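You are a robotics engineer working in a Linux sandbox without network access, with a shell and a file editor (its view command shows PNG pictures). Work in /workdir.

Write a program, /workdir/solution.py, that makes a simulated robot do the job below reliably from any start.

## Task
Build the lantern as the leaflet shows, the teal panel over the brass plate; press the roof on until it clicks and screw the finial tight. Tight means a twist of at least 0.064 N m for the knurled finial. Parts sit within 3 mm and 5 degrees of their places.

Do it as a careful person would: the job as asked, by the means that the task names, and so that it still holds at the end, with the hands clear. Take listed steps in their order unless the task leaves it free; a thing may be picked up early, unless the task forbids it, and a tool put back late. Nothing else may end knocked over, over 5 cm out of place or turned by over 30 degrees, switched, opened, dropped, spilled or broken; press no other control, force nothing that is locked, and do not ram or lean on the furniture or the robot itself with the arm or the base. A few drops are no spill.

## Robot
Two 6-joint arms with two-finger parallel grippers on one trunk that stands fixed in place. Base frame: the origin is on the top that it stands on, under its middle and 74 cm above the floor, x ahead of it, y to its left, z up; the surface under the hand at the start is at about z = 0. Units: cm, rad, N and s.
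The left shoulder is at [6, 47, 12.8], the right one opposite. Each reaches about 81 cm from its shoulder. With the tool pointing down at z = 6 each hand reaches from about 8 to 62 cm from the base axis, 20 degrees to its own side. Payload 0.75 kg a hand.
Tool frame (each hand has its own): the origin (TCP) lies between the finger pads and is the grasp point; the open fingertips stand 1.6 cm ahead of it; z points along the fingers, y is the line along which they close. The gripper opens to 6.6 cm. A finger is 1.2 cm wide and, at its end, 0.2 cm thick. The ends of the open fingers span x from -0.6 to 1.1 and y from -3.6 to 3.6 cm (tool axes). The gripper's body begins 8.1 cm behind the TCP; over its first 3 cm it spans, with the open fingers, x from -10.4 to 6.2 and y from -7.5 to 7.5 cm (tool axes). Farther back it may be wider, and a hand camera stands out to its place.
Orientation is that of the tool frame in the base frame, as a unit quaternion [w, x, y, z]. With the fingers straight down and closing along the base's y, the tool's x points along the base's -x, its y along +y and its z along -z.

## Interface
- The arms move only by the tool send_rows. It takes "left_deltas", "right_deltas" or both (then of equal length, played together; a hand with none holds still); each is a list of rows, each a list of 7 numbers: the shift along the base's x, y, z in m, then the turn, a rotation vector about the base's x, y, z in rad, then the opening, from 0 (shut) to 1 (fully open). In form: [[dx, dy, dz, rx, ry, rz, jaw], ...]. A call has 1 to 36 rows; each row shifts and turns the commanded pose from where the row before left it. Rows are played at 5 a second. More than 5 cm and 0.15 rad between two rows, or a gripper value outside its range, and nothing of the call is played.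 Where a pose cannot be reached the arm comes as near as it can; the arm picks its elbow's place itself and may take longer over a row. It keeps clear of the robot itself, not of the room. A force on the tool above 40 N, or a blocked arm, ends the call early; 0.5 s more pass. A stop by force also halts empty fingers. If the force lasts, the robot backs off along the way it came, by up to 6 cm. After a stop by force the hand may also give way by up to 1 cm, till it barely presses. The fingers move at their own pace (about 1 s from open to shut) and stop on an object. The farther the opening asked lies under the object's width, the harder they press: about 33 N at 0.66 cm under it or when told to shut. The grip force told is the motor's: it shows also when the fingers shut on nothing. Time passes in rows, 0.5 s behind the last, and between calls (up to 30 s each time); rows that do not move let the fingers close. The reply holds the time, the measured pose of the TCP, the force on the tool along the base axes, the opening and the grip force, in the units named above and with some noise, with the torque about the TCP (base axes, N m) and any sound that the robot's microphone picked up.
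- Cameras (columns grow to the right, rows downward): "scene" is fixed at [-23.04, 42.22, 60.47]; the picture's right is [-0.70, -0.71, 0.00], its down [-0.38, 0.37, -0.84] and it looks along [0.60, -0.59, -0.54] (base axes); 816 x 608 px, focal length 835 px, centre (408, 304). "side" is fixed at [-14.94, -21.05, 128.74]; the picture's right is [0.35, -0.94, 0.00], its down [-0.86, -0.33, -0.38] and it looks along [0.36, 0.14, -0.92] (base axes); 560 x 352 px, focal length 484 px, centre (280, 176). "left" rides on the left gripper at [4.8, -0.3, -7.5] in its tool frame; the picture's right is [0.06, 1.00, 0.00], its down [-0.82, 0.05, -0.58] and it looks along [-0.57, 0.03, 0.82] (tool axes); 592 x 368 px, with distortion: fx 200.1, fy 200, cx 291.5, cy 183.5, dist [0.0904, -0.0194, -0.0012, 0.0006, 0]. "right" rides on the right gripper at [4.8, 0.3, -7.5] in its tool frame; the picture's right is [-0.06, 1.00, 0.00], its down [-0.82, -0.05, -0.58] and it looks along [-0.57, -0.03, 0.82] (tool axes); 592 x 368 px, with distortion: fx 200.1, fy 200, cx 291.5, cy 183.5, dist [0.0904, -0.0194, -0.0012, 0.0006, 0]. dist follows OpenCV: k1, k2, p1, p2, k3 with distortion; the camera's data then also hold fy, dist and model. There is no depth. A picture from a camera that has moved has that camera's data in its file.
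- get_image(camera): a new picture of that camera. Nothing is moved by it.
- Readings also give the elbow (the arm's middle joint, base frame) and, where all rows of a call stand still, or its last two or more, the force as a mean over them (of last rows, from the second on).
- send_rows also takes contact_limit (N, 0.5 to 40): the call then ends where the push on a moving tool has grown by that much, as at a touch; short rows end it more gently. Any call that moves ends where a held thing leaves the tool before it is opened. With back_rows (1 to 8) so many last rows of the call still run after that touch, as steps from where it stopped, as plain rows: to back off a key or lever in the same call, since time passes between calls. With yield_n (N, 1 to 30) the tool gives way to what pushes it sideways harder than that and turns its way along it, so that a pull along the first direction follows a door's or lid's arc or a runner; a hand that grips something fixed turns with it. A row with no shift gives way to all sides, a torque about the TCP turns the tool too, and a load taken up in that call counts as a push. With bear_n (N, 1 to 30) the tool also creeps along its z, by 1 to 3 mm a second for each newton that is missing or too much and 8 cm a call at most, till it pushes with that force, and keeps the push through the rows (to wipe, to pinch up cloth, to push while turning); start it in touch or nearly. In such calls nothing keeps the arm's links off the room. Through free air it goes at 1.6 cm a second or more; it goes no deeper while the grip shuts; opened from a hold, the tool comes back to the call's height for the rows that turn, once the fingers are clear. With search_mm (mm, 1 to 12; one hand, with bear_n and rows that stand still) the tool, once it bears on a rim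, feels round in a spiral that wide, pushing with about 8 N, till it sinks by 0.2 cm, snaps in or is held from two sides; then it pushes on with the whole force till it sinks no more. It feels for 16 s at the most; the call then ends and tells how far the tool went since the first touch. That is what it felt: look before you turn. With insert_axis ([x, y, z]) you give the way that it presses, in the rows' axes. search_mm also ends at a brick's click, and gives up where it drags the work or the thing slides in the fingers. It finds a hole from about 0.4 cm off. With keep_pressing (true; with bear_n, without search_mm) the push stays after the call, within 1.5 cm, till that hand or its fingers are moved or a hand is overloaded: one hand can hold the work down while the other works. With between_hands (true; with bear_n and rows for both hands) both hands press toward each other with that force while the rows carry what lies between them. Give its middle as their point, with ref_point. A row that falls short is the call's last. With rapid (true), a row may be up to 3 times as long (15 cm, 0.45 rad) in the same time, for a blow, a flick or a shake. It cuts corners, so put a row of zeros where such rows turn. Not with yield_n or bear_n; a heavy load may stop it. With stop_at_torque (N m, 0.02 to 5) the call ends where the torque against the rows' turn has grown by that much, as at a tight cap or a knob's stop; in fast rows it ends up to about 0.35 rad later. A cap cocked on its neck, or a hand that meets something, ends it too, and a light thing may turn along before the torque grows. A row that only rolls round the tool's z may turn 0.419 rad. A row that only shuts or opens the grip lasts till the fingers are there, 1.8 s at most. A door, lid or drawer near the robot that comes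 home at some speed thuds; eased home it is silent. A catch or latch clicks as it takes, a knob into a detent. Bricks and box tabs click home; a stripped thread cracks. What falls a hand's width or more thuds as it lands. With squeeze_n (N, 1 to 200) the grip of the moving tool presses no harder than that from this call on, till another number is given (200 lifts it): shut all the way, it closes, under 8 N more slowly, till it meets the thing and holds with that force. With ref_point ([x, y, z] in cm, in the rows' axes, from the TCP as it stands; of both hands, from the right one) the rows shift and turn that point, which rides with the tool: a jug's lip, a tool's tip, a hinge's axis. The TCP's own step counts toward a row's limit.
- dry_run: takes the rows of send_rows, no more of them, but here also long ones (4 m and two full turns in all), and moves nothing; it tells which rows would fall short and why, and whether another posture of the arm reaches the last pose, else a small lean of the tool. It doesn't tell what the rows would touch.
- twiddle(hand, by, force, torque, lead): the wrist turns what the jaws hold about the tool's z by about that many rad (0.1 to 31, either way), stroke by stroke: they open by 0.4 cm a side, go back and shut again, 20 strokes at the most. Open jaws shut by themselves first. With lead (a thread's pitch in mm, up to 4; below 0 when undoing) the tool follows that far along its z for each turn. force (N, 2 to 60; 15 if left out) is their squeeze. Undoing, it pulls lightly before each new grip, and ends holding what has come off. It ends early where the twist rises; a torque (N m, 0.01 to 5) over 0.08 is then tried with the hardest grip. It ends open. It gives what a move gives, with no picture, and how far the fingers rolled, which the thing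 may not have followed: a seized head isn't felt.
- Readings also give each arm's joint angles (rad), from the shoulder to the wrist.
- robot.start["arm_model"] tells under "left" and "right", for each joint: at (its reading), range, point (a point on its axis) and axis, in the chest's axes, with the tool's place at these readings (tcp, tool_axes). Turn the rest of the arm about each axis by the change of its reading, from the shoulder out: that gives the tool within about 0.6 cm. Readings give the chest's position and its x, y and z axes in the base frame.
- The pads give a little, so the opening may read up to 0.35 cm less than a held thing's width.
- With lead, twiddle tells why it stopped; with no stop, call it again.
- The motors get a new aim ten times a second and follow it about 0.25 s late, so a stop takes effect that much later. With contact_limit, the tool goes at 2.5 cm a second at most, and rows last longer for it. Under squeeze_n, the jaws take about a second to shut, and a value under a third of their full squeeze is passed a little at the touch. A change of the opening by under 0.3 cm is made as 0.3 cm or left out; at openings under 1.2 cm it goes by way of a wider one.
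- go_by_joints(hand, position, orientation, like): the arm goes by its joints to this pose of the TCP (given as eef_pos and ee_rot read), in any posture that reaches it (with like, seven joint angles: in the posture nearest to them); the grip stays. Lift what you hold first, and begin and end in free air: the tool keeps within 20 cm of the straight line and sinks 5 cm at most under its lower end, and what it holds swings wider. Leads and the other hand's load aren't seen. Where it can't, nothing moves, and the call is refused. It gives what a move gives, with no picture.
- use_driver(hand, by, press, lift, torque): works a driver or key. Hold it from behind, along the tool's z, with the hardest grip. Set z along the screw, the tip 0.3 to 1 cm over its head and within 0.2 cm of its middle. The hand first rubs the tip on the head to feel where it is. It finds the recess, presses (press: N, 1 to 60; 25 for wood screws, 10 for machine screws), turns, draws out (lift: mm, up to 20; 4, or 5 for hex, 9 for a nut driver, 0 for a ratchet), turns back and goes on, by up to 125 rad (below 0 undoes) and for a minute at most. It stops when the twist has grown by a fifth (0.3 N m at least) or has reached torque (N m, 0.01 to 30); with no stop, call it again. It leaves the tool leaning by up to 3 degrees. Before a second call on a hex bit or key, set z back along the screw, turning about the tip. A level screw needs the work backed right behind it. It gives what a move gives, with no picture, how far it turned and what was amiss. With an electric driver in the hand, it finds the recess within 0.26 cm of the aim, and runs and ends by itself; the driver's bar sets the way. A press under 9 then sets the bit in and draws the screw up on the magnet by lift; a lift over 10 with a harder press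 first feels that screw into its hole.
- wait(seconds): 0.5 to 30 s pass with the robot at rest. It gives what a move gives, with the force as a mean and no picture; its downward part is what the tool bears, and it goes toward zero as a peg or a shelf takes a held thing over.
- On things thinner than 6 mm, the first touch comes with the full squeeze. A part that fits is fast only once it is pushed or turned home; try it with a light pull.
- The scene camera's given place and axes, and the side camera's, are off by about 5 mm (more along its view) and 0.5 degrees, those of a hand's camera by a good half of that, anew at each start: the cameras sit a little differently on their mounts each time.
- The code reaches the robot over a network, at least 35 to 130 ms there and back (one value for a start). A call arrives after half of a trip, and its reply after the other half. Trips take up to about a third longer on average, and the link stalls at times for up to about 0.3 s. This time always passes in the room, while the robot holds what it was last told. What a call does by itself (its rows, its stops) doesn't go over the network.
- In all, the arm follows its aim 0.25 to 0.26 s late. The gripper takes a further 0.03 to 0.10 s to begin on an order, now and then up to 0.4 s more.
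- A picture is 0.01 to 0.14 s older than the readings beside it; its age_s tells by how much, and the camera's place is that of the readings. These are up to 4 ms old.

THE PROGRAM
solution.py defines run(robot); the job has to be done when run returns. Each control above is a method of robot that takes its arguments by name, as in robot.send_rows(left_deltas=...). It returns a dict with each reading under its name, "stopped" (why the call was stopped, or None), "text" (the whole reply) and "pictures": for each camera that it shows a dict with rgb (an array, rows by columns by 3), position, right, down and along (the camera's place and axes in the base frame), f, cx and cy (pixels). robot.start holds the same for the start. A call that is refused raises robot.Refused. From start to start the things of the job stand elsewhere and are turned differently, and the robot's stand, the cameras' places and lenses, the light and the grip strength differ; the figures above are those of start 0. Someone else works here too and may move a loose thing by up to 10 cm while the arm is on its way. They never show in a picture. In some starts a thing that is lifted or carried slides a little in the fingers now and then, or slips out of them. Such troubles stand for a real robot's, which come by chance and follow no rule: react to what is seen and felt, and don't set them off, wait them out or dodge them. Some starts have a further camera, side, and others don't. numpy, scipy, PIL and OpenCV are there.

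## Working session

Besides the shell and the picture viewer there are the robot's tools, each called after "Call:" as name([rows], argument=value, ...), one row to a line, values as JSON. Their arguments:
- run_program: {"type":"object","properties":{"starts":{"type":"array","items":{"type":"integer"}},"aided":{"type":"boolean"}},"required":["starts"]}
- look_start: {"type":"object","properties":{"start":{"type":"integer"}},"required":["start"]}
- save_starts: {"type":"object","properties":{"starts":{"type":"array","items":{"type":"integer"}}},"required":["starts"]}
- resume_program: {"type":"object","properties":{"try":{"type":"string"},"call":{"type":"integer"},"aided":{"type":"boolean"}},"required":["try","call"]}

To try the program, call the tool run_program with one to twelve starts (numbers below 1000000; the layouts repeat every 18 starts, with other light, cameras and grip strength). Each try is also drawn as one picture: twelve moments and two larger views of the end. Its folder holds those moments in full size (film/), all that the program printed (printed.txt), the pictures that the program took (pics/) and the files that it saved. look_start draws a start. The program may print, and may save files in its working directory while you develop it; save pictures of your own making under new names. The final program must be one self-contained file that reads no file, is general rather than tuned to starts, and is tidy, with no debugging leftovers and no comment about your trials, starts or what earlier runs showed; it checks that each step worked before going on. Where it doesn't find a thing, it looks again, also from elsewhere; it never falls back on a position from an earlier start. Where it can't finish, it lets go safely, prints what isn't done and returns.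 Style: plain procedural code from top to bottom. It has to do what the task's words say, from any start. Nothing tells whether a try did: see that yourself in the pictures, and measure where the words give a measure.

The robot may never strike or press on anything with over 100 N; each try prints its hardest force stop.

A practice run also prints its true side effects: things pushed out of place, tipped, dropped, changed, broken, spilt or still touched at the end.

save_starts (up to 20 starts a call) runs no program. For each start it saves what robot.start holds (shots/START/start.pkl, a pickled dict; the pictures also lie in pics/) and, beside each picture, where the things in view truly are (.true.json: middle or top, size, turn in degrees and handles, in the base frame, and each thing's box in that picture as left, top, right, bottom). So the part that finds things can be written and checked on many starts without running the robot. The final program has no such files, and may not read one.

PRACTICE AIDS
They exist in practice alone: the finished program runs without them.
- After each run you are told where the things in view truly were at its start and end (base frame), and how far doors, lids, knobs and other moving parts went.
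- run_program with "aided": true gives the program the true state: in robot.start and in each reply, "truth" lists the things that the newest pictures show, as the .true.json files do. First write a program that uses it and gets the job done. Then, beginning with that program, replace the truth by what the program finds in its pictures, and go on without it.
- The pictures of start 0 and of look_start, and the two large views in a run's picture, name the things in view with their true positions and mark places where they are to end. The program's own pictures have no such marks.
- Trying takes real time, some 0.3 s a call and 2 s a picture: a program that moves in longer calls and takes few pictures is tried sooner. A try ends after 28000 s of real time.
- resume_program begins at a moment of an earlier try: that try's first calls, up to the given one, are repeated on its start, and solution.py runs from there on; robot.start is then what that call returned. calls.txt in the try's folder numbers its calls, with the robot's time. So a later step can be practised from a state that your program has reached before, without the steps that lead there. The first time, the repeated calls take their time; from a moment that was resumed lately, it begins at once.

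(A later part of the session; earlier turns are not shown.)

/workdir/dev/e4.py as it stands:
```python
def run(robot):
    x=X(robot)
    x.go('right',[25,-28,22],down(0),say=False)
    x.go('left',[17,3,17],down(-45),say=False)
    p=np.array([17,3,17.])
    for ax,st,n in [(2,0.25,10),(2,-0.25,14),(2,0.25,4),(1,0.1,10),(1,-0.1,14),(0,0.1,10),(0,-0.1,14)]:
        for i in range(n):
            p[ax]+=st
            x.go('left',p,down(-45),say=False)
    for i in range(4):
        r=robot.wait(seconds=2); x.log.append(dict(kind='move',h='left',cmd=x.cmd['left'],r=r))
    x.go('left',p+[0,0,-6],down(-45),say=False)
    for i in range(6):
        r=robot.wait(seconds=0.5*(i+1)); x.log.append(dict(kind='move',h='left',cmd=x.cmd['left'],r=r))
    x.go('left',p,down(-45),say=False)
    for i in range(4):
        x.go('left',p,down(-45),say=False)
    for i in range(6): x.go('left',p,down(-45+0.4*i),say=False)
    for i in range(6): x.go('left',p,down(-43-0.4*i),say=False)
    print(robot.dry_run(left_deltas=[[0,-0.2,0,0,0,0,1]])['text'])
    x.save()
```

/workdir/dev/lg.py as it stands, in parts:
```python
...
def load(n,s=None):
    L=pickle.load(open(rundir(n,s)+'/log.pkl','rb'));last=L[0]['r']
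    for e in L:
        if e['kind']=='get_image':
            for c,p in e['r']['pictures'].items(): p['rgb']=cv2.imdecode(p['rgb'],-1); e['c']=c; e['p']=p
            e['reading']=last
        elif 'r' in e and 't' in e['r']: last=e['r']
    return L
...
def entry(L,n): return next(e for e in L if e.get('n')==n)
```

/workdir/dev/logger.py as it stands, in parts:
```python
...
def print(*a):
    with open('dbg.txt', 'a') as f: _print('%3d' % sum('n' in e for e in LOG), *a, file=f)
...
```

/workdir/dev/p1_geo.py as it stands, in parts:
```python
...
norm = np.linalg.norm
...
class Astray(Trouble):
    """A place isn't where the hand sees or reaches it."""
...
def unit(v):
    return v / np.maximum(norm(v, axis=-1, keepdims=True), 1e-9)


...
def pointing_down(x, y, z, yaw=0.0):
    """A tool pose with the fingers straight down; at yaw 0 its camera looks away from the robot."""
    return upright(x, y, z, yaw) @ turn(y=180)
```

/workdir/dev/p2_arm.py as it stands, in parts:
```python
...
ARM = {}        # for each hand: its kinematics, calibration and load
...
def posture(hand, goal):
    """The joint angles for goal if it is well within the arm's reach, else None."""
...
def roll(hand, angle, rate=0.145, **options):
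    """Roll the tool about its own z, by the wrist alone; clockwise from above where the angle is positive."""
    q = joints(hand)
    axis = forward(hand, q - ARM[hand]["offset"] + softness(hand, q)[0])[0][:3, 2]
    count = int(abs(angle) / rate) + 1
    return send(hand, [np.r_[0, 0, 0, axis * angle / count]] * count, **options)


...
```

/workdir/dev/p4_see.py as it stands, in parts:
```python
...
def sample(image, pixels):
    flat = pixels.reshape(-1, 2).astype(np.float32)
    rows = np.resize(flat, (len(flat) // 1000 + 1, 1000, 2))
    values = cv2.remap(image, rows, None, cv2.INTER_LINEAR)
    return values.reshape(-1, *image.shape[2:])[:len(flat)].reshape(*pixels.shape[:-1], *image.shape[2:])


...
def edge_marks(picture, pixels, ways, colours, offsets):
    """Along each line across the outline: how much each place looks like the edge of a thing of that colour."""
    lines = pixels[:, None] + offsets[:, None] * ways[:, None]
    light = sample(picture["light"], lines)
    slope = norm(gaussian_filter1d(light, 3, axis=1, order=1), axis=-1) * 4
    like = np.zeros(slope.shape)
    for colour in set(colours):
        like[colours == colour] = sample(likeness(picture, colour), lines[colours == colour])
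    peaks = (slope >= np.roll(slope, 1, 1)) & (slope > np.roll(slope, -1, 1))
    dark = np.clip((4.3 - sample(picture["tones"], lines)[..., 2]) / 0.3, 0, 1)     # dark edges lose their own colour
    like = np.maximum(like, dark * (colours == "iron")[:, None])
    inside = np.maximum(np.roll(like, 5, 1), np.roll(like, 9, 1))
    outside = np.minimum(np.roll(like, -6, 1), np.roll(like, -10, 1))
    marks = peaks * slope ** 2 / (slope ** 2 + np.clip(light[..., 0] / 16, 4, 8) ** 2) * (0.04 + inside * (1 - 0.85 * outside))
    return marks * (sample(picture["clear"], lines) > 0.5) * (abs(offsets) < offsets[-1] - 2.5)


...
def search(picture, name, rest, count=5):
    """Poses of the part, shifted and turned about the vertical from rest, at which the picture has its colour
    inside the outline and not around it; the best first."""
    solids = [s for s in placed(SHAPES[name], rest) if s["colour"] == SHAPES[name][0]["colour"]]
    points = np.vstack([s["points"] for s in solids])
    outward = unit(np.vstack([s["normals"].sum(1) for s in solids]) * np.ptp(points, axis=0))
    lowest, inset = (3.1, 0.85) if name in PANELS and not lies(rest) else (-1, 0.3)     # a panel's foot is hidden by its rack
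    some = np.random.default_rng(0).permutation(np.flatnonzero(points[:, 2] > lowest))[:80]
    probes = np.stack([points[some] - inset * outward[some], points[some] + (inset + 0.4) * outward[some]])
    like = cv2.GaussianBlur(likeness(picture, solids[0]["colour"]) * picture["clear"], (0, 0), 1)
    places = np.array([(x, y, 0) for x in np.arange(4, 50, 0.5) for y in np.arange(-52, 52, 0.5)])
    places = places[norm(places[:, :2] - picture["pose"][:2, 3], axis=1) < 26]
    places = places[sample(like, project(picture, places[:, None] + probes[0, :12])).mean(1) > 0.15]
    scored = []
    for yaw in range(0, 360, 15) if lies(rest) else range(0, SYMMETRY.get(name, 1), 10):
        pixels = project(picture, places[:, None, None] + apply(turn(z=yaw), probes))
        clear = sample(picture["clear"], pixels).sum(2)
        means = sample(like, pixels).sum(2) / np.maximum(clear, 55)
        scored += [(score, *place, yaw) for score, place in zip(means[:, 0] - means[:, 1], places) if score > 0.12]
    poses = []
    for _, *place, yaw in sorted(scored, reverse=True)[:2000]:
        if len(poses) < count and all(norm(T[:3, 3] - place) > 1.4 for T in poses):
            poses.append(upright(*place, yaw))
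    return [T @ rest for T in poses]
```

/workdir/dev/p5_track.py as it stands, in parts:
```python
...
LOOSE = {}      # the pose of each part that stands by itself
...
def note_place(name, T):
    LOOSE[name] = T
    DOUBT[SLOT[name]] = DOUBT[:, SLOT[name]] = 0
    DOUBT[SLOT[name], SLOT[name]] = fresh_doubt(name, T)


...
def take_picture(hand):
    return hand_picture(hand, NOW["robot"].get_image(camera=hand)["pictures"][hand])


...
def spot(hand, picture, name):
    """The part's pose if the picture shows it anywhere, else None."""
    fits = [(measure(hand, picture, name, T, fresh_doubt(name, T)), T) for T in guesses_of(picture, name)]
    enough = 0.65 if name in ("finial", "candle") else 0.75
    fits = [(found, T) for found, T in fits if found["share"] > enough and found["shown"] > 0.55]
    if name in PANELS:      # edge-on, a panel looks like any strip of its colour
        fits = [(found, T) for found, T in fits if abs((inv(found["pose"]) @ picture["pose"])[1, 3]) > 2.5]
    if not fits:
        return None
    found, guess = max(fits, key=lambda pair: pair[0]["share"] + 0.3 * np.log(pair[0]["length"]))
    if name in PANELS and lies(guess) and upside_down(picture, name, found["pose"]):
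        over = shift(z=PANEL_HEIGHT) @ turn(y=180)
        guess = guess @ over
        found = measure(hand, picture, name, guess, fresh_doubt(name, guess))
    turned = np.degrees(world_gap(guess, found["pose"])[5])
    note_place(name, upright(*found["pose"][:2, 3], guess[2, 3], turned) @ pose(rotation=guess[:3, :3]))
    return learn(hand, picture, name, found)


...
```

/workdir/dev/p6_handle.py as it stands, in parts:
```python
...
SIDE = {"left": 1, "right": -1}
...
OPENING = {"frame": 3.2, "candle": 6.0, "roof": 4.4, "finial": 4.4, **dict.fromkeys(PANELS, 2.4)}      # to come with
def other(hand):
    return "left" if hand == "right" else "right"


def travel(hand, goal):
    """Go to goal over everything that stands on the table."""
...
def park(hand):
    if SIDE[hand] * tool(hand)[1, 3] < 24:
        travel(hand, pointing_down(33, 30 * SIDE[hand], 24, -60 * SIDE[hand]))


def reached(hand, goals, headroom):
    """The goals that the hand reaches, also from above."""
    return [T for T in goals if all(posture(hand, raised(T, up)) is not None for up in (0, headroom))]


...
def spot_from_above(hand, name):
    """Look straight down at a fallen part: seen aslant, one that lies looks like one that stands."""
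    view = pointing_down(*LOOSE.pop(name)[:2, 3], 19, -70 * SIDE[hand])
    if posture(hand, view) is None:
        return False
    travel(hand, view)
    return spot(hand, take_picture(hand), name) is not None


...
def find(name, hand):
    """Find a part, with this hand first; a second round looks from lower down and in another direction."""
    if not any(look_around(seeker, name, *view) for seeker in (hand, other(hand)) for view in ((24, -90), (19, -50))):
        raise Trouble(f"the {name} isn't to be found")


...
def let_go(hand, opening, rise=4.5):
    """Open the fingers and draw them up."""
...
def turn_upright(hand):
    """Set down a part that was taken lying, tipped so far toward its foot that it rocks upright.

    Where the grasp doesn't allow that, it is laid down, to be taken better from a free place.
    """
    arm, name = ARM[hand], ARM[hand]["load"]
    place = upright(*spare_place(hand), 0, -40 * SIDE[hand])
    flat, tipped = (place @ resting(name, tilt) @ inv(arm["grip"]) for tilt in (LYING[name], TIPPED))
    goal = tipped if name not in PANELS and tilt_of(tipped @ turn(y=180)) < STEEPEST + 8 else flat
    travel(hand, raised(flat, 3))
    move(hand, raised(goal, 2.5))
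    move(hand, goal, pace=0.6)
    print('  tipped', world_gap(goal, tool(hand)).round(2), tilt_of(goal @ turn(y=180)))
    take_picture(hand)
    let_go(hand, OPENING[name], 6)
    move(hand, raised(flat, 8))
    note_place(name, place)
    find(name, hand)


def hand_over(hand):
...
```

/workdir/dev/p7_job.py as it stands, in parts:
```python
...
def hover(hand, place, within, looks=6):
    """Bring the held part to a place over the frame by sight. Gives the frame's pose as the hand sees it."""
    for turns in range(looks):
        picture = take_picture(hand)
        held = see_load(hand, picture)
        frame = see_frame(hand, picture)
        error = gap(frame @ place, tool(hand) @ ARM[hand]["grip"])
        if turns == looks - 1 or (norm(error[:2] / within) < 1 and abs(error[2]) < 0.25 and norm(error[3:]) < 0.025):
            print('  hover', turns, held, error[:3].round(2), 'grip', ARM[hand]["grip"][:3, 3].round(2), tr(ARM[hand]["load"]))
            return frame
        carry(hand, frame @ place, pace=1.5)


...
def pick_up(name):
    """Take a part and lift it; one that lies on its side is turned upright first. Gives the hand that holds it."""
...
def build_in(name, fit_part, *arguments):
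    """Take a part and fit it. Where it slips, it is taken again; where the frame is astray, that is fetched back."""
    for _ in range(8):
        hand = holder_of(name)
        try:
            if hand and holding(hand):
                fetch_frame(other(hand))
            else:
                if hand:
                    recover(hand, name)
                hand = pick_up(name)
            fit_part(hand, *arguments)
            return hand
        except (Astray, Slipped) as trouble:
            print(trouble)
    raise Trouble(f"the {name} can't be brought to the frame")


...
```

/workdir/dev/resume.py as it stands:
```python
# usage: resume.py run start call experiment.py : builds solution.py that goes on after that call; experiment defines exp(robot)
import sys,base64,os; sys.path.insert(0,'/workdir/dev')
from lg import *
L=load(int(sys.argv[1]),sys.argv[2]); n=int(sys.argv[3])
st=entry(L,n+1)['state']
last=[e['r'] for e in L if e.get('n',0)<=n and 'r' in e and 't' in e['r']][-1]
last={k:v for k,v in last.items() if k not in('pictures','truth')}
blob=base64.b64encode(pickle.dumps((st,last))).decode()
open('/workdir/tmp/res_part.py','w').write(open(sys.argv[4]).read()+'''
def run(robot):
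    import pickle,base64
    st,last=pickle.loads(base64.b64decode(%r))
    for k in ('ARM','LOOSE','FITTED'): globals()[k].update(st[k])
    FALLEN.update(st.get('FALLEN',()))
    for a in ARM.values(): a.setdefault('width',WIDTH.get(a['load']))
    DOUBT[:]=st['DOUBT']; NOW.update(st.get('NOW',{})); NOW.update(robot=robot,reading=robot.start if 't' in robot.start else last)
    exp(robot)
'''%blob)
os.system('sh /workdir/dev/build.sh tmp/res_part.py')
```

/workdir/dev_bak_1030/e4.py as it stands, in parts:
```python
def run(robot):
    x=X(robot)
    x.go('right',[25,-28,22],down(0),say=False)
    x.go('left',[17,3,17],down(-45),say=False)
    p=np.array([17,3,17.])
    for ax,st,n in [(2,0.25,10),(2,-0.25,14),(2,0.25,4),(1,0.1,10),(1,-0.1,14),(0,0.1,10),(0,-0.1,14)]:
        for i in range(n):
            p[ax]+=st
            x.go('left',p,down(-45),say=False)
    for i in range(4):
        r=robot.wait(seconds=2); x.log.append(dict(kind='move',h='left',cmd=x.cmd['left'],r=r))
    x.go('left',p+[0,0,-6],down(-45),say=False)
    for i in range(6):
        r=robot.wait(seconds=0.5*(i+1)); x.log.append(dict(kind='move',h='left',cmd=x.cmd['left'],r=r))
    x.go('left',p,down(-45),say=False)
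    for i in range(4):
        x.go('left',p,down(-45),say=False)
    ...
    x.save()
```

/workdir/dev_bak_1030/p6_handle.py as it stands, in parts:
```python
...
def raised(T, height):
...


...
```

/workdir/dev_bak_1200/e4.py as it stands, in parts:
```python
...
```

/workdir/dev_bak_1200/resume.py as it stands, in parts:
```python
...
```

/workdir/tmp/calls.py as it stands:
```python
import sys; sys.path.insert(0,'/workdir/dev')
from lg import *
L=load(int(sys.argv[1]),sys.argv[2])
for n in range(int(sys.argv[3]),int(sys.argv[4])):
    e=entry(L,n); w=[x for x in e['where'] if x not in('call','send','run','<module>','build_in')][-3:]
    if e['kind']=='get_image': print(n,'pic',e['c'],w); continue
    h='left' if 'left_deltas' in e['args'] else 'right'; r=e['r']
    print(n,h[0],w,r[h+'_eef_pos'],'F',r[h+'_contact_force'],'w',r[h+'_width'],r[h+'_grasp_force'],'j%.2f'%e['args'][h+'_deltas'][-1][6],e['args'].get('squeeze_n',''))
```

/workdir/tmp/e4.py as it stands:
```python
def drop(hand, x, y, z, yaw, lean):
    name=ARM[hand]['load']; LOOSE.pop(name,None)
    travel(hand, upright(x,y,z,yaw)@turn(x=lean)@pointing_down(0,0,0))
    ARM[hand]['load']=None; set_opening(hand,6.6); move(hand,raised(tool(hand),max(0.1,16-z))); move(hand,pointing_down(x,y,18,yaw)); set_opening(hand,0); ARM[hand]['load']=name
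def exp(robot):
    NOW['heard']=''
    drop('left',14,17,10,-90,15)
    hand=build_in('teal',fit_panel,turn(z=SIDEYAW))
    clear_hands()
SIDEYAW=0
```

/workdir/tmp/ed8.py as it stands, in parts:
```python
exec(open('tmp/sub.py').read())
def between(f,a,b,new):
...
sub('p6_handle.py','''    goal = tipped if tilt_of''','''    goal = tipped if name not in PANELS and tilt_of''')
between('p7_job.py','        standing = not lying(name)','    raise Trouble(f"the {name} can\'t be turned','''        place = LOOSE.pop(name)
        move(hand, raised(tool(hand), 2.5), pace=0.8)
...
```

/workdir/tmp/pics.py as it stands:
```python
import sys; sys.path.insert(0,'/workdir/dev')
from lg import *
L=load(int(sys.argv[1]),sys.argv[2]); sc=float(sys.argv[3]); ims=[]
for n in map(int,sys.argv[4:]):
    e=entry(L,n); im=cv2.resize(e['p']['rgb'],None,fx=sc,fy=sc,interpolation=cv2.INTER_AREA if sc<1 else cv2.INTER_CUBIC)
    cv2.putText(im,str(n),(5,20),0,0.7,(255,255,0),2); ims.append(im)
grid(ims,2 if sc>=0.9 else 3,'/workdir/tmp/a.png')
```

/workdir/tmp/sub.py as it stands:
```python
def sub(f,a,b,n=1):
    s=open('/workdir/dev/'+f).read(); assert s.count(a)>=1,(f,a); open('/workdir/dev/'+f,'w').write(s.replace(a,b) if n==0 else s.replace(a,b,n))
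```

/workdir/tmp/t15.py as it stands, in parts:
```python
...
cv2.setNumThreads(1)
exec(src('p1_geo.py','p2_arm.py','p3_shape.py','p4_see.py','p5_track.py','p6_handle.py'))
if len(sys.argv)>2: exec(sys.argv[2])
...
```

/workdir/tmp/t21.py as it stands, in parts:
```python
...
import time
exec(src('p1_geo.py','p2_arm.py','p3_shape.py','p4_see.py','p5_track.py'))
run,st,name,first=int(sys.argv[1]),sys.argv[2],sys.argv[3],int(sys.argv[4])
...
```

```bash
cd /workdir && python tmp/t15.py candle && cp dev/p4_see.py tmp/p4_old.py && cat > tmp/x.py <<'EOF'
exec(open('tmp/sub.py').read())
sub('p4_see.py','''        means = sample(like, pixels).sum(2) / np.maximum(clear, 55)
''','''        likes = sample(like, pixels)
        if solids[0]["colour"] == "cream":      # that is nearly the table's colour, so a step in tone counts as well
            likes[:, 1] /= 1 + np.square(np.diff(sample(picture["tones"], pixels), axis=1)[:, 0] / (0.05, 0.05, 0.15)).sum(-1)
        means = likes.sum(2) / np.maximum(clear, 55)
''')
sub('p4_see.py','''np.roll(like, -10, 1))
''','''np.roll(like, -10, 1)) * np.where(colours == "cream", 0.6, 1)[:, None]
''')
EOF
python tmp/x.py; python tmp/t15.py candle; python tmp/t21.py 44 49 candle 41
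```

```text
candle hit 18 miss 0 | false 1 32/44:22[ 28. -18.]
9 s
candle hit 18 miss 0 | false 1 32/44:22[ 28. -18.]
10 s
45 [ 22.97 -21.07  24.05] [(0.71, 2), (0.78, 2), (0.77, 1), (0.52, 4), (0.52, 4), (0.78, 90), (0.7, 89), (0.73, 90), (0.5, 90), (0.39, 91), (0.42, 2), (0.79, 1), (0.77, 1), (0.6, 2), (0.14, 2)] (array([ 10.55, -21.99,   2.72]), 1, 93) 5.1s
47 [ 18.08 -12.03  24.04] [(0.31, 0), (0.31, 0), (0.04, 1), (0.59, 4), (0.44, 1), (0.52, 91), (0.43, 89), (0.23, 90), (0.11, 90), (0.15, 90), (0.47, 5), (0.29, 1), (0.39, 3), (0.32, 6), (0.35, 0)] None 6.0s
49 [ 27.83 -12.92  24.1 ] [(0.64, 4), (0.22, 1), (0.11, 1), (0.34, 3), (0.19, 1), (0.29, 88), (0.4, 90), (0.56, 92), (0.49, 90), (0.46, 92), (0.59, 4), (0.2, 2), (0.51, 3), (0.18, 2), (0.37, 2)] None 6.7s
51 [18.22 -3.15 23.99] [(0.23, 2), (0.26, 2), (0.25, 1), (0.33, 1), (0.25, 0), (0.03, 90), (0.34, 90), (0.25, 91), (0.26, 93), (0.39, 91), (0.35, 0), (0.42, 0), (0.35, 0), (0.28, 0), (0.24, 4)] None 6.7s
53 [ 32.81 -23.74  23.9 ] [(0.6, 2), (0.33, 0), (0.39, 3), (0.48, 2), (0.24, 3), (0.52, 90), (0.57, 91), (0.18, 90), (0.28, 89), (0.52, 89), (0.57, 6), (0.43, 2), (0.51, 3), (0.35, 2), (0.41, 1)] None 4.7s
55 [28.1  -3.19 24.27] [(0.25, 1), (0.59, 4), (0.2, 1), (0.2, 1), (0.25, 1), (0.22, 90), (0.34, 90), (0.16, 90), (0.2, 90), (0.37, 89), (0.52, 2), (0.31, 5), (0.25, 0), (0.25, 3), (0.27, 1)] None 6.8s
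57 [ 34.99 -32.87  23.78] [(0.24, 1), (0.24, 1), (0.28, 2), (0.2, 0), (0.24, 1), (0.4, 90), (0.2, 90), (0.46, 89), (0.45, 90), (0.32, 90), (0.29, 1), (0.3, 1), (0.25, 1), (0.16, 3), (0.25, 1)] None 4.3s
59 [ 38.04 -14.2   24.19] [(0.56, 2), (0.27, 1), (0.41, 1), (0.11, 1), (0.19, 3), (0.68, 90), (0.64, 90), (0.6, 90), (0.53, 91), (0.42, 91), (0.28, 4), (0.41, 3), (0.33, 1), (0.31, 1), (0.38, 3)] (array([22.83, -6.7 ,  2.17]), 90, -177) 4.5s
61 [ 41.99 -23.76  23.59] [(0.2, 3), (0.28, 3), (0.37, 2), (0.32, 1), (0.3, 1), (0.44, 90), (0.32, 89), (0.3, 89), (0.16, 90), (0.41, 89), (0.45, 2), (0.36, 2), (0.39, 2), (0.03, 1), (0.32, 1)] None 4.0s
63 [ 33.06 -24.11  19.15] [(0.41, 3), (0.28, 0), (0.32, 5), (0.3, 1), (0.35, 1), (0.58, 88), (0.66, 92), (0.44, 91), (0.36, 91), (0.48, 90), (0.31, 1), (0.29, 2), (0.13, 4), (0.26, 1), (0.14, 2)] (array([21.73, -7.03,  2.04]), 92, -177) 4.7s
65 [ 23.09 -21.07  19.04] [(0.42, 2), (0.24, 2), (0.26, 3), (0.12, 1), (0.27, 0), (0.29, 88), (0.6, 89), (0.46, 90), (0.69, 90), (0.5, 90), (0.25, 0), (0.19, 3), (0.26, 2), (0.13, 1), (0.35, 3)] None 4.7s
67 [ 41.76 -23.84  19.04] [(0.24, 1), (0.09, 1), (0.35, 2), (0.4, 5), (0.26, 2), (0.57, 88), (0.39, 90), (0.42, 91), (0.35, 86), (0.44, 91), (0.21, 1), (0.16, 2), (0.49, 2), (0.41, 2), (0.34, 4)] None 3.5s
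```

```bash
cd /workdir && cat > tmp/x.py <<'EOF'
exec(open('tmp/sub.py').read())
sub('p5_track.py','''    enough = 0.65 if name in ("finial", "candle") else 0.75
''','''    enough = {"finial": 0.65, "candle": 0.71}.get(name, 0.75)
''')
sub('p6_handle.py','''    note_place(name, place)
    find(name, hand)
''','''    note_place(name, place)
    if not spot_from_above(hand, name):
        find(name, hand)
''')
sub('p6_handle.py','''    take_picture(hand)
    let_go(hand, OPENING[name], 6)''','''    let_go(hand, OPENING[name], 6)''')
EOF
python tmp/x.py; python tmp/t15.py candle "
_m=measure
def measure(*a):
    f=_m(*a)
    if f['share']>.6: print('%.2f'%f['share'],end=' ')
    return f
"; sed -i "s/drop('left',14,17,10,-90,15)/drop('right',15,-16,7,0,40)/; s/hand=build_in('teal',fit_panel,turn(z=SIDEYAW))/hand=build_in('candle',fit_candle)/" tmp/e4.py; python dev/resume.py 33 49 28 tmp/e4.py
```

```text
1.00 1.00 0.99 0.99 0.99 0.97 0.96 0.95 0.96 0.96 1.00 1.00 1.00 0.64 0.81 0.66 1.00 1.00 1.00 1.00 0.98 0.98 0.86 1.00 1.00 0.93 0.93 0.94 0.93 0.93 0.97 0.97 0.97 0.96 0.97 0.94 0.94 0.94 0.94 0.97 0.97 0.97 0.92 0.92 0.92 0.93 0.93 0.98 0.72 0.71 0.69 0.98 0.98 1.00 1.00 1.00 0.97 0.97 0.97 0.97 candle hit 18 miss 0 | false 1 32/44:22[ 28. -18.]
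7 s
```

Call:
resume_program(try="033_start49", call=28)

```text
start 49: the program ran to its end; ended at 53 s after 1 calls; force stops 0; side effects: lan candle is still touched; picture: runs/048_start49/film.png
truly, at the start (base frame, cm): lantern frame middle [27.1, 4.7, 4.8], turned 167.0 degrees; teal lantern panel middle [36.6, 26.3, 4.5], turned -82.0 degrees; pink lantern panel middle [26.4, 24.9, 4.5], turned -82.0 degrees; brown lantern panel middle [41.2, 27.0, 4.5], turned -82.0 degrees; gold lantern panel middle [31.3, 25.6, 4.5], turned -82.0 degrees; battery candle middle [27.9, -14.6, 3.9], turned -87.0 degrees; lantern roof middle [38.2, -21.1, 3.2], turned -87.0 degrees; knurled finial middle [27.8, -23.6, 2.1], turned -87.0 degrees; lantern tray middle [33.7, -20.3, 0.6], turned -87.0 degrees; panel tray middle [33.9, 26.0, 0.9], turned -82.0 degrees; fretwork lantern leaflet middle [60.9, 3.5, 13.3], turned -88.0 degrees; pink t-shirt middle [31.5, 60.7, 2.2], its own corners (two of the hem, then the upper outer ends) [[33.8, 55.6, 0.3], [30.9, 61.1, 0.2], [37.7, 63.9, 0.1], [20.0, 56.3, 0.2]], the middle of its top edge [28.0, 65.2, 0.2], 22% lying open
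truly, at the end (base frame, cm): lantern frame middle [16.8, -0.3, 4.8], turned 135.0 degrees; teal lantern panel middle [36.6, 26.3, 4.5], turned -82.0 degrees; pink lantern panel middle [26.4, 24.9, 4.5], turned -82.0 degrees; brown lantern panel middle [41.2, 27.0, 4.5], turned -82.0 degrees; gold lantern panel middle [31.3, 25.6, 4.5], turned -82.0 degrees; battery candle middle [16.6, -15.5, 15.3], turned -78.0 degrees; lantern roof middle [38.2, -21.1, 3.2], turned -87.0 degrees; knurled finial middle [27.8, -23.6, 2.1], turned -87.0 degrees; lantern tray middle [33.7, -20.3, 0.6], turned -87.0 degrees; panel tray middle [33.9, 26.0, 0.9], turned -82.0 degrees; pink t-shirt middle [31.5, 60.7, 2.2], its own corners (two of the hem, then the upper outer ends) [[33.8, 55.6, 0.3], [30.9, 61.1, 0.2], [37.7, 63.9, 0.1], [20.0, 56.3, 0.2]], the middle of its top edge [28.0, 65.2, 0.2], 22% lying open; fretwork lantern leaflet middle [60.9, 3.5, 13.3], turned -88.0 degrees
Trouble('the right arm was stopped on its way')
real 2 s, cpu 1 s
```

```bash
cd /workdir && cut -c1-220 runs/048_start49/dbg.txt | grep -v "stops so far\|: stopped in" | head -30
```

```text
  1    [call 1: the right upper arm leant on something, up to 53 N]
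  1    [call 1: hardest press of base, trunk or arm so far: 45 N]
Traceback (most recent call last):
  File "solution.py", line 1494, in run
    _run(_Logged(robot))
    ~~~~^^^^^^^^^^^^^^^^
  File "solution.py", line 1459, in run
    exp(robot)
    ~~~^^^^^^^
  File "solution.py", line 1447, in exp
    drop('right',15,-16,7,0,40)
    ~~~~^^^^^^^^^^^^^^^^^^^^^^^
  File "solution.py", line 1443, in drop
    travel(hand, upright(x,y,z,yaw)@turn(x=lean)@pointing_down(0,0,0))
    ~~~~~~^^^^^^^^^^^^^^^^^^^^^^^^^^^^^^^^^^^^^^^^^^^^^^^^^^^^^^^^^^^^
  File "solution.py", line 767, in travel
    raise Trouble(f"the {hand} arm was stopped on its way")
<run_path>.Trouble: the right arm was stopped on its way
```

```bash
cd /workdir && cat > tmp/t26.py <<'EOF'
import sys; sys.path.insert(0,'/workdir/dev')
from lg import *
rows=[]
for d in sorted(glob.glob('runs/03[23]_*'))+sorted(glob.glob('runs/04[0-8]_*')):
    L=pickle.load(open(d+'/log.pkl','rb'))
    for e in L:
        if e['kind']=='send_rows':
            for h in ('left','right'):
                if h+'_deltas' in e['args']: rows.append((e['r'][h+'_joint angles'][1],d[5:],e['n'],h,e['r'][h+'_elbow'],e['r'][h+'_eef_pos'],e['r'][h+'_joint angles'][0],[w for w in e['where'] if w not in('call','send','move')][-3:]))
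rows.sort()
seen=set()
for r in rows[:400]:
    k=(r[3],r[-1][0])
    if k not in seen and len(seen)<12: seen.add(k); print(*r)
EOF
python tmp/t26.py
```

```text
-0.393 048_start49 1 right [3.08, -52.29, 42.8] [16.91, -15.94, 16.36] 1.068 ['exp', 'drop', 'travel']
-0.339 033_start48 200 right [2.4, -49.51, 43.1] [26.75, -32.25, 21.89] 0.611 ['build_in', 'note_slip', 'let_go']
-0.326 033_start48 199 right [2.8, -49.3, 43.09] [26.76, -32.2, 17.62] 0.611 ['note_slip', 'let_go', 'set_opening']
-0.319 046_start49 16 left [5.1, 50.6, 43.21] [10.86, 21.58, 19.31] 1.318 ['look_around', 'spot_from_above', 'travel']
-0.314 032_start46 208 right [2.79, -48.7, 43.19] [25.68, -35.92, 7.45] 0.501 ['take', 'line_up', 'travel']
-0.307 045_start49 25 right [5.3, -50.3, 43.19] [11.77, -22.45, 13.01] 1.353 ['set_frame', 'look_at_frame', 'travel']
-0.3 041_start48 42 left [7.2, 50.0, 43.2] [12.62, 22.12, 8.1] 1.943 ['pick_up', 'turn_upright', 'let_go']
-0.271 033_start74 89 left [5.42, 49.2, 43.32] [13.06, 20.58, 12.71] 1.302 ['run', 'clear_hands', 'let_go']
-0.265 044_start49 42 right [6.88, -48.91, 43.3] [11.53, -20.47, 9.81] 2.023 ['pick_up', 'turn_upright', 'let_go']
-0.243 032_start46 216 right [4.78, -47.69, 43.4] [26.28, -35.92, 5.19] 0.49 ['run', 'run', 'build_in']
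-0.227 033_start62 77 left [5.3, 47.58, 43.38] [26.41, 29.56, 11.51] 0.686 ['build_in', 'take', 'line_up']
-0.208 033_start74 85 left [5.91, 47.4, 43.39] [12.93, 20.32, 9.96] 1.316 ['clear_hands', 'stand_aside', 'travel']
```

```bash
cd /workdir && cat > tmp/x.py <<'EOF'
exec(open('tmp/sub.py').read())
sub('p6_handle.py','''    """The goals that the hand reaches, also from above."""
    return [T for T in goals if all(posture(hand, raised(T, up)) is not None for up in (0, headroom))]
''','''    """The goals that the hand reaches, also from above, without swinging its elbow far out behind the shoulder."""
    postures = [[posture(hand, raised(T, up)) for up in (0, headroom)] for T in goals]
    return [T for T, pair in zip(goals, postures) if all(q is not None and (q[1] + 0.2) * np.sin(q[0]) > -0.125 for q in pair)]
''')
sub('p6_handle.py','''    view = pointing_down(*LOOSE.pop(name)[:2, 3], 19, -70 * SIDE[hand])
    if posture(hand, view) is None:
        return False
    travel(hand, view)
''','''    shoulder = ARM[hand]["points"][0, :2]
    out = LOOSE.pop(name)[:2, 3] - shoulder
    travel(hand, pointing_down(*(shoulder + unit(out) * np.clip(norm(out), 29, 52)), 19, -70 * SIDE[hand]))
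''')
EOF
python tmp/x.py; sed -i "s/drop('right',15,-16,7,0,40)/drop('right',14,-15,7,0,-40)/" tmp/e4.py; python dev/resume.py 33 49 28 tmp/e4.py
```

```text
(no output)
```

Call:
resume_program(try="033_start49", call=28)

```text
start 49: the program ran to its end; ended at 212 s after 155 calls; force stops 0; side effects: lan candle is still touched; picture: runs/049_start49/film.png
truly, at the start (base frame, cm): lantern frame middle [27.1, 4.7, 4.8], turned 167.0 degrees; teal lantern panel middle [36.6, 26.3, 4.5], turned -82.0 degrees; pink lantern panel middle [26.4, 24.9, 4.5], turned -82.0 degrees; brown lantern panel middle [41.2, 27.0, 4.5], turned -82.0 degrees; gold lantern panel middle [31.3, 25.6, 4.5], turned -82.0 degrees; battery candle middle [27.9, -14.6, 3.9], turned -87.0 degrees; lantern roof middle [38.2, -21.1, 3.2], turned -87.0 degrees; knurled finial middle [27.8, -23.6, 2.1], turned -87.0 degrees; lantern tray middle [33.7, -20.3, 0.6], turned -87.0 degrees; panel tray middle [33.9, 26.0, 0.9], turned -82.0 degrees; fretwork lantern leaflet middle [60.9, 3.5, 13.3], turned -88.0 degrees; pink t-shirt middle [31.5, 60.7, 2.2], its own corners (two of the hem, then the upper outer ends) [[33.8, 55.6, 0.3], [30.9, 61.1, 0.2], [37.7, 63.9, 0.1], [20.0, 56.3, 0.2]], the middle of its top edge [28.0, 65.2, 0.2], 22% lying open
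truly, at the end (base frame, cm): lantern frame middle [15.9, -0.3, 4.8], turned 145.0 degrees; teal lantern panel middle [36.6, 26.3, 4.5], turned -82.0 degrees; pink lantern panel middle [26.4, 24.9, 4.5], turned -82.0 degrees; brown lantern panel middle [41.2, 27.0, 4.5], turned -82.0 degrees; gold lantern panel middle [31.3, 25.6, 4.5], turned -82.0 degrees; battery candle middle [21.1, -13.3, 18.1], turned -44.0 degrees; lantern roof middle [38.2, -21.1, 3.2], turned -87.0 degrees; knurled finial middle [27.8, -23.6, 2.1], turned -87.0 degrees; lantern tray middle [33.7, -20.3, 0.6], turned -87.0 degrees; panel tray middle [33.9, 26.0, 0.9], turned -82.0 degrees; fretwork lantern leaflet middle [60.9, 3.5, 13.3], turned -88.0 degrees
Trouble("the candle doesn't go into its ring")
real 152 s, cpu 30 s
```

```bash
cd /workdir && cut -c1-180 runs/049_start49/dbg.txt | grep -v "stops so far\|: stopped in\|^ *File\|^ *~" | head -30
```

```text
 11   fallen [ 13.84 -17.8    0.2 ] 6.801126450560722 90.15477459336027 0
 17 candle off [ 0.05  0.01 -0.06] width 3.69
 20 frame lost
 20 the frame isn't where it was
 23 frame found at [15.63  0.04  0.01] 54.7
 35   hover 5 True [-11.6    5.29   4.35] grip [ 0.54 -0.01  4.36] 
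 36    [call 36: the right wrist leant on something, up to 7 N]
 38    [call 38: the right wrist leant on something, up to 6 N]
 40    [call 40: the right wrist leant on something, up to 8 N]
 42    [call 42: the right wrist leant on something, up to 6 N]
 44    [call 44: the right wrist leant on something, up to 8 N]
 46    [call 46: the right wrist leant on something, up to 7 N]
 47   hover 5 True [-10.99   5.42  10.67] grip [ 0.53 -0.01  4.36] 
 48    [call 48: the right wrist leant on something, up to 6 N]
 49    [call 49: the right wrist leant on something, up to 6 N]
 50   lower [-10.91   5.41  11.54] 
 51    [call 51: the right wrist leant on something, up to 8 N]
 53    [call 53: the right wrist leant on something, up to 5 N]
 55    [call 55: the right wrist leant on something, up to 5 N]
 57    [call 57: the right wrist leant on something, up to 10 N]
 59    [call 59: the right wrist leant on something, up to 6 N]
 61    [call 61: the right wrist leant on something, up to 8 N]
 62   hover 5 True [-11.17   5.21  10.64] grip [ 0.53 -0.01  4.36] 
 63    [call 63: the right wrist leant on something, up to 7 N]
 64    [call 64: the right wrist leant on something, up to 7 N]
 65   lower [-11.16   5.19  11.47] 
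 66    [call 66: the right wrist leant on something, up to 7 N]
 68    [call 68: the right wrist leant on something, up to 5 N]
 70    [call 70: the right wrist leant on something, up to 4 N]
 72    [call 72: the right wrist leant on something, up to 7 N]
```

```bash
cd /workdir && python tmp/calls.py 49 49 16 38 | cut -c1-130; python - <<'EOF'
import sys; sys.path.insert(0,'/workdir/dev')
from lg import *
L=load(49,'49')
for n in (18,19,22,24,26,28,36): r=entry(L,n)['r']; print(n,r.get('right_joint angles'),r.get('left_eef_pos'))
im=cv2.imread('runs/049_start49/film.png'); cv2.imwrite('tmp/a.png',im[:400,:1280])
EOF
```

```text
16 r ['grip_part', 'settle', 'move'] [13.98, -18.07, 4.43] F [-1.4, 1.5, -0.5] w 6.0 0.1 j0.91 
17 r ['take', 'grip_part', 'set_opening'] [14.04, -18.09, 4.45] F [0.1, 1.8, 0.0] w 3.69 32.9 j0.00 200
18 r ['exp', 'pick_up', 'move'] [13.93, -18.18, 6.76] F [-1.2, -3.1, -3.1] w 3.69 33.2 j0.00 
19 r ['fit_candle', 'travel', 'move'] [16.69, 0.35, 15.45] F [-2.2, -10.5, -5.7] w 3.69 33.3 j0.00 
20 pic right ['fit_candle', 'hover', 'take_picture']
21 r ['park', 'travel', 'move'] [33.27, -29.85, 23.38] F [1.1, -0.1, -0.4] w 3.65 32.6 j0.00 
22 l ['look_around', 'travel', 'move'] [17.87, 3.26, 24.16] F [1.0, -2.3, 0.3] w 6.55 0.2 j1.00 
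23 pic left ['<genexpr>', 'look_around', 'take_picture']
24 r ['fit_candle', 'travel', 'move'] [22.21, -10.55, 19.06] F [-4.0, -10.7, -3.4] w 3.65 32.8 j0.00 
25 pic right ['fit_candle', 'hover', 'take_picture']
26 r ['hover', 'carry', 'move'] [22.23, -10.5, 19.07] F [-2.2, -9.7, -4.1] w 3.65 33.3 j0.00 
27 pic right ['fit_candle', 'hover', 'take_picture']
28 r ['hover', 'carry', 'move'] [22.28, -10.43, 19.18] F [-3.9, -10.8, -6.0] w 3.65 33.0 j0.00 
29 pic right ['fit_candle', 'hover', 'take_picture']
30 r ['hover', 'carry', 'move'] [22.31, -10.41, 19.2] F [-1.5, -6.9, -1.3] w 3.65 32.7 j0.00 
31 pic right ['fit_candle', 'hover', 'take_picture']
32 r ['hover', 'carry', 'move'] [22.32, -10.39, 19.22] F [-2.4, -8.1, -5.0] w 3.65 33.1 j0.00 
33 pic right ['fit_candle', 'hover', 'take_picture']
34 r ['hover', 'carry', 'move'] [22.3, -10.33, 19.23] F [0.1, -1.9, -1.1] w 3.65 33.1 j0.00 
35 pic right ['fit_candle', 'hover', 'take_picture']
36 r ['fit_candle', 'carry', 'move'] [22.21, -10.09, 18.93] F [3.0, -0.3, 5.5] w 3.65 32.7 j0.00 
37 pic right ['fit_candle', 'hover', 'take_picture']
18 [1.333, -0.094, 0.0, 2.251, -0.059, 0.897, 1.258] [32.42, 30.02, 24.33]
19 [1.356, 0.443, 0.0, 1.19, -0.016, 1.489, 0.527] [32.42, 30.02, 24.34]
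22 [0.574, -0.141, 0.0, 1.71, -0.021, 1.545, -0.532] [17.87, 3.26, 24.16]
24 [1.166, 0.105, 0.0, 1.566, -0.028, 1.422, 0.117] [17.88, 3.28, 24.18]
26 [1.166, 0.106, 0.0, 1.564, -0.03, 1.422, 0.117] [17.88, 3.28, 24.19]
28 [1.168, 0.106, 0.0, 1.56, -0.03, 1.422, 0.117] [17.88, 3.29, 24.2]
36 [1.173, 0.11, 0.0, 1.566, -0.031, 1.403, 0.14] [17.74, 3.3, 24.25]
```

```bash
cd /workdir && cat > tmp/x.py <<'EOF'
exec(open('tmp/sub.py').read())
sub('p7_job.py','''                hand = pick_up(name)
            fit_part''','''                hand = pick_up(name)
            park(other(hand))
            fit_part''')
sub('p7_job.py','''        if turns == looks - 1 or (norm(error[:2] / within)''','''        if turns == looks - 1 and norm(error[:3]) > 1:
            raise Astray(f"the {ARM[hand]['load']} doesn't come to its place")
        if turns == looks - 1 or (norm(error[:2] / within)''')
EOF
python tmp/x.py; sed -i "s/turn(x=lean)/turn(y=lean)/; s/drop('right',14,-15,7,0,-40)/drop('right',13,-14,8,75,-65)/" tmp/e4.py; python dev/resume.py 33 49 28 tmp/e4.py
```

```text
(no output)
```

Call:
resume_program(try="033_start49", call=28)

```text
start 49: the program ran to its end; ended at 54 s after 1 calls; force stops 0; side effects: lan candle is still touched; picture: runs/050_start49/film.png
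truly, at the start (base frame, cm): lantern frame middle [27.1, 4.7, 4.8], turned 167.0 degrees; teal lantern panel middle [36.6, 26.3, 4.5], turned -82.0 degrees; pink lantern panel middle [26.4, 24.9, 4.5], turned -82.0 degrees; brown lantern panel middle [41.2, 27.0, 4.5], turned -82.0 degrees; gold lantern panel middle [31.3, 25.6, 4.5], turned -82.0 degrees; battery candle middle [27.9, -14.6, 3.9], turned -87.0 degrees; lantern roof middle [38.2, -21.1, 3.2], turned -87.0 degrees; knurled finial middle [27.8, -23.6, 2.1], turned -87.0 degrees; lantern tray middle [33.7, -20.3, 0.6], turned -87.0 degrees; panel tray middle [33.9, 26.0, 0.9], turned -82.0 degrees; fretwork lantern leaflet middle [60.9, 3.5, 13.3], turned -88.0 degrees; pink t-shirt middle [31.5, 60.7, 2.2], its own corners (two of the hem, then the upper outer ends) [[33.8, 55.6, 0.3], [30.9, 61.1, 0.2], [37.7, 63.9, 0.1], [20.0, 56.3, 0.2]], the middle of its top edge [28.0, 65.2, 0.2], 22% lying open
truly, at the end (base frame, cm): lantern frame middle [16.8, -0.3, 4.8], turned 135.0 degrees; teal lantern panel middle [36.6, 26.3, 4.5], turned -82.0 degrees; pink lantern panel middle [26.4, 24.9, 4.5], turned -82.0 degrees; brown lantern panel middle [41.2, 27.0, 4.5], turned -82.0 degrees; gold lantern panel middle [31.3, 25.6, 4.5], turned -82.0 degrees; battery candle middle [18.5, -13.9, 15.3], turned -25.0 degrees; lantern roof middle [38.2, -21.1, 3.2], turned -87.0 degrees; knurled finial middle [27.8, -23.6, 2.1], turned -87.0 degrees; lantern tray middle [33.7, -20.3, 0.6], turned -87.0 degrees; panel tray middle [33.9, 26.0, 0.9], turned -82.0 degrees; pink t-shirt middle [31.5, 60.7, 2.2], its own corners (two of the hem, then the upper outer ends) [[33.8, 55.6, 0.3], [30.9, 61.1,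 0.2], [37.7, 63.9, 0.1], [20.0, 56.3, 0.2]], the middle of its top edge [28.0, 65.2, 0.2], 22% lying open; fretwork lantern leaflet middle [60.9, 3.5, 13.3], turned -88.0 degrees
Trouble('the right arm was stopped on its way')
real 2 s, cpu 1 s
```

```bash
cd /workdir && cut -c1-180 runs/050_start49/dbg.txt | grep -v "stops so far\|: stopped in\|^ *File\|^ *~" | head -30
```

```text
  1    [call 1: the right upper arm leant on something, up to 43 N]
  1    [call 1: hardest press of base, trunk or arm so far: 37 N]
Traceback (most recent call last):
<run_path>.Trouble: the right arm was stopped on its way
```

```bash
cd /workdir && sed -i "s/drop('right',13,-14,8,75,-65)/drop('right',14,-16,10,170,-60)/" tmp/e4.py; python dev/resume.py 33 49 28 tmp/e4.py
```

```text
(no output)
```

Call:
resume_program(try="033_start49", call=28)

```text
start 49: the program ran to its end; ended at 202 s after 71 calls; force stops 0; side effects: none; picture: runs/051_start49/film.png
truly, at the start (base frame, cm): lantern frame middle [27.1, 4.7, 4.8], turned 167.0 degrees; teal lantern panel middle [36.6, 26.3, 4.5], turned -82.0 degrees; pink lantern panel middle [26.4, 24.9, 4.5], turned -82.0 degrees; brown lantern panel middle [41.2, 27.0, 4.5], turned -82.0 degrees; gold lantern panel middle [31.3, 25.6, 4.5], turned -82.0 degrees; battery candle middle [27.9, -14.6, 3.9], turned -87.0 degrees; lantern roof middle [38.2, -21.1, 3.2], turned -87.0 degrees; knurled finial middle [27.8, -23.6, 2.1], turned -87.0 degrees; lantern tray middle [33.7, -20.3, 0.6], turned -87.0 degrees; panel tray middle [33.9, 26.0, 0.9], turned -82.0 degrees; fretwork lantern leaflet middle [60.9, 3.5, 13.3], turned -88.0 degrees; pink t-shirt middle [31.5, 60.7, 2.2], its own corners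 (two of the hem, then the upper outer ends) [[33.8, 55.6, 0.3], [30.9, 61.1, 0.2], [37.7, 63.9, 0.1], [20.0, 56.3, 0.2]], the middle of its top edge [28.0, 65.2, 0.2], 22% lying open
truly, at the end (base frame, cm): lantern frame middle [16.8, -0.3, 4.8], turned 135.0 degrees; teal lantern panel middle [36.6, 26.3, 4.5], turned -82.0 degrees; pink lantern panel middle [26.4, 24.9, 4.5], turned -82.0 degrees; brown lantern panel middle [41.2, 27.0, 4.5], turned -82.0 degrees; gold lantern panel middle [31.3, 25.6, 4.5], turned -82.0 degrees; battery candle middle [16.8, -0.3, 5.0], turned 140.0 degrees; lantern roof middle [38.2, -21.1, 3.2], turned -87.0 degrees; knurled finial middle [27.8, -23.6, 2.1], turned -87.0 degrees; panel tray middle [33.9, 26.0, 0.9], turned -82.0 degrees; lantern tray middle [33.7, -20.3, 0.6], turned -87.0 degrees; pink t-shirt middle [31.5, 60.7, 2.2], its own corners (two of the hem, then the upper outer ends) [[33.8, 55.6, 0.3], [30.9, 61.1, 0.2], [37.7, 63.9, 0.1], [20.0, 56.3, 0.2]], the middle of its top edge [28.0, 65.2, 0.2], 22% lying open; fretwork lantern leaflet middle [60.9, 3.5, 13.3], turned -88.0 degrees
real 105 s, cpu 17 s
```

```bash
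cd /workdir && cut -c1-180 runs/051_start49/dbg.txt | grep -v "stops so far\|: stopped in\|^ *File\|^ *~" | head -30
```

```text
 12   fallen [ 18.43 -16.68   2.05] 89.11348298498409 171.05317869540988 0
 20 candle off [-0.03  0.04  0.04] width 3.65
 24   tipped [ 0.16  0.19  0.45  0.01 -0.01  0.01] 51.27429445416907
 26    [call 26: the right upper arm leant on something, up to 36 N]
 26    [call 26: hardest press of base, trunk or arm so far: 36 N]
 27    [call 27: the right upper arm leant on something, up to 6 N]
 27    [call 27: hardest press of base, trunk or arm so far: 36 N]
 28    [call 28: hardest press of base, trunk or arm so far: 36 N]
 30    [call 30: hardest press of base, trunk or arm so far: 36 N]
 32    [call 32: hardest press of base, trunk or arm so far: 36 N]
 34    [call 34: hardest press of base, trunk or arm so far: 36 N]
 36    [call 36: hardest press of base, trunk or arm so far: 36 N]
 38    [call 38: hardest press of base, trunk or arm so far: 36 N]
 40    [call 40: hardest press of base, trunk or arm so far: 36 N]
 41    [call 41: hardest press of base, trunk or arm so far: 36 N]
 42    [call 42: hardest press of base, trunk or arm so far: 36 N]
 42 candle off [ 0.02  0.13 -0.03] width 3.65
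 43    [call 43: hardest press of base, trunk or arm so far: 36 N]
 44    [call 44: hardest press of base, trunk or arm so far: 36 N]
 45    [call 45: hardest press of base, trunk or arm so far: 36 N]
 46    [call 46: hardest press of base, trunk or arm so far: 36 N]
 47    [call 47: hardest press of base, trunk or arm so far: 36 N]
 47   tipped [ 0.01 -0.03  0.05  0.    0.   -0.  ] 52.9492618617744
 48    [call 48: hardest press of base, trunk or arm so far: 36 N]
 49    [call 49: hardest press of base, trunk or arm so far: 36 N]
 50    [call 50: hardest press of base, trunk or arm so far: 36 N]
 51    [call 51: hardest press of base, trunk or arm so far: 36 N]
 53    [call 53: hardest press of base, trunk or arm so far: 36 N]
 55    [call 55: hardest press of base, trunk or arm so far: 36 N]
 57    [call 57: hardest press of base, trunk or arm so far: 36 N]
```

```bash
cd /workdir && sed -i 's/if name != .get_image. and not l.startswith((.left., .right., .t:., .chest.))/if name != "get_image" and not l.startswith(("left", "right", "t:", "chest", "hardest", "stop"))/' dev/logger.py; python - <<'EOF'
import sys; sys.path.insert(0,'/workdir/dev')
from lg import *
L=load(51,'49')
for n in range(21,52):
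    e=entry(L,n); r=e['r']
    if 't' in r: print(n,[w for w in e['where'] if w not in('call','send','move','exp','build_in')][-2:],r['right_eef_pos'],r['right_joint angles'][:2],r['right_elbow'][1], e['state']['LOOSE'].get('candle',np.zeros((4,4)))[:3,2:].T.ravel())
EOF
python tmp/pics.py 51 49 0.7 29 31 33 35 37 39
```

```text
21 ['run', 'pick_up'] [15.71, -15.79, 5.0] [1.386, 0.087] -38.61 [0. 0. 0. 0. 0. 0.]
22 ['turn_upright', 'travel'] [12.67, -21.28, 5.36] [1.241, -0.007] -41.6 [0. 0. 0. 0. 0. 0.]
23 ['pick_up', 'turn_upright'] [11.72, -21.38, 5.8] [1.92, -0.22] -47.71 [0. 0. 0. 0. 0. 0.]
24 ['pick_up', 'turn_upright'] [11.94, -21.34, 3.77] [1.916, -0.105] -44.41 [0. 0. 0. 0. 0. 0.]
25 ['let_go', 'set_opening'] [11.81, -21.43, 3.57] [1.916, -0.105] -44.41 [0. 0. 0. 0. 0. 0.]
26 ['turn_upright', 'let_go'] [11.8, -21.42, 9.35] [1.923, -0.377] -52.21 [0. 0. 0. 0. 0. 0.]
27 ['pick_up', 'turn_upright'] [12.71, -21.28, 10.01] [1.244, -0.096] -44.11 [0. 0. 0. 0. 0. 0.]
28 ['spot_from_above', 'travel'] [13.65, -18.8, 18.79] [1.316, -0.222] -47.8 [0. 0. 0. 0. 0. 0.]
30 ['line_up', 'travel'] [14.55, -20.65, 8.04] [1.361, -0.244] -48.49 [ -0.8   -0.6   -0.01  16.9  -19.27   2.13]
32 ['grip_part', 'line_up'] [14.57, -20.63, 7.01] [1.398, -0.215] -47.6 [ -0.8   -0.6   -0.04  16.92 -19.32   2.27]
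34 ['grip_part', 'line_up'] [14.43, -20.72, 6.99] [1.436, -0.204] -47.29 [ -0.8   -0.6   -0.05  16.94 -19.31   2.29]
36 ['grip_part', 'line_up'] [14.49, -20.56, 7.1] [1.456, -0.159] -45.9 [ -0.8   -0.6   -0.04  16.95 -19.28   2.29]
38 ['grip_part', 'line_up'] [14.49, -20.35, 7.08] [1.491, -0.141] -45.3 [ -0.8   -0.6   -0.04  16.94 -19.27   2.29]
40 ['grip_part', 'settle'] [14.27, -20.53, 2.45] [1.496, -0.026] -41.79 [ -0.8   -0.6   -0.04  16.92 -19.28   2.29]
41 ['grip_part', 'settle'] [14.17, -20.4, 2.47] [1.491, -0.03] -41.92 [ -0.8   -0.6   -0.04  16.92 -19.28   2.29]
42 ['grip_part', 'set_opening'] [14.18, -20.42, 2.48] [1.489, -0.03] -41.99 [ -0.8   -0.6   -0.04  16.92 -19.28   2.29]
43 ['run', 'pick_up'] [14.25, -20.25, 5.1] [1.492, -0.098] -43.99 [0. 0. 0. 0. 0. 0.]
44 ['turn_upright', 'travel'] [12.73, -21.17, 11.79] [1.257, -0.134] -45.21 [0. 0. 0. 0. 0. 0.]
45 ['turn_upright', 'travel'] [12.7, -21.21, 5.26] [1.257, -0.019] -41.89 [0. 0. 0. 0. 0. 0.]
46 ['pick_up', 'turn_upright'] [11.79, -21.02, 5.82] [1.934, -0.188] -46.8 [0. 0. 0. 0. 0. 0.]
47 ['pick_up', 'turn_upright'] [11.69, -21.3, 3.42] [1.944, -0.065] -43.3 [0. 0. 0. 0. 0. 0.]
48 ['let_go', 'set_opening'] [11.69, -21.3, 3.43] [1.944, -0.065] -43.3 [0. 0. 0. 0. 0. 0.]
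49 ['turn_upright', 'let_go'] [11.75, -21.14, 9.59] [1.95, -0.354] -51.51 [0. 0. 0. 0. 0. 0.]
50 ['pick_up', 'turn_upright'] [12.73, -21.25, 10.03] [1.26, -0.106] -44.4 [0. 0. 0. 0. 0. 0.]
51 ['spot_from_above', 'travel'] [13.75, -18.59, 19.0] [1.312, -0.22] -47.7 [0. 0. 0. 0. 0. 0.]
```

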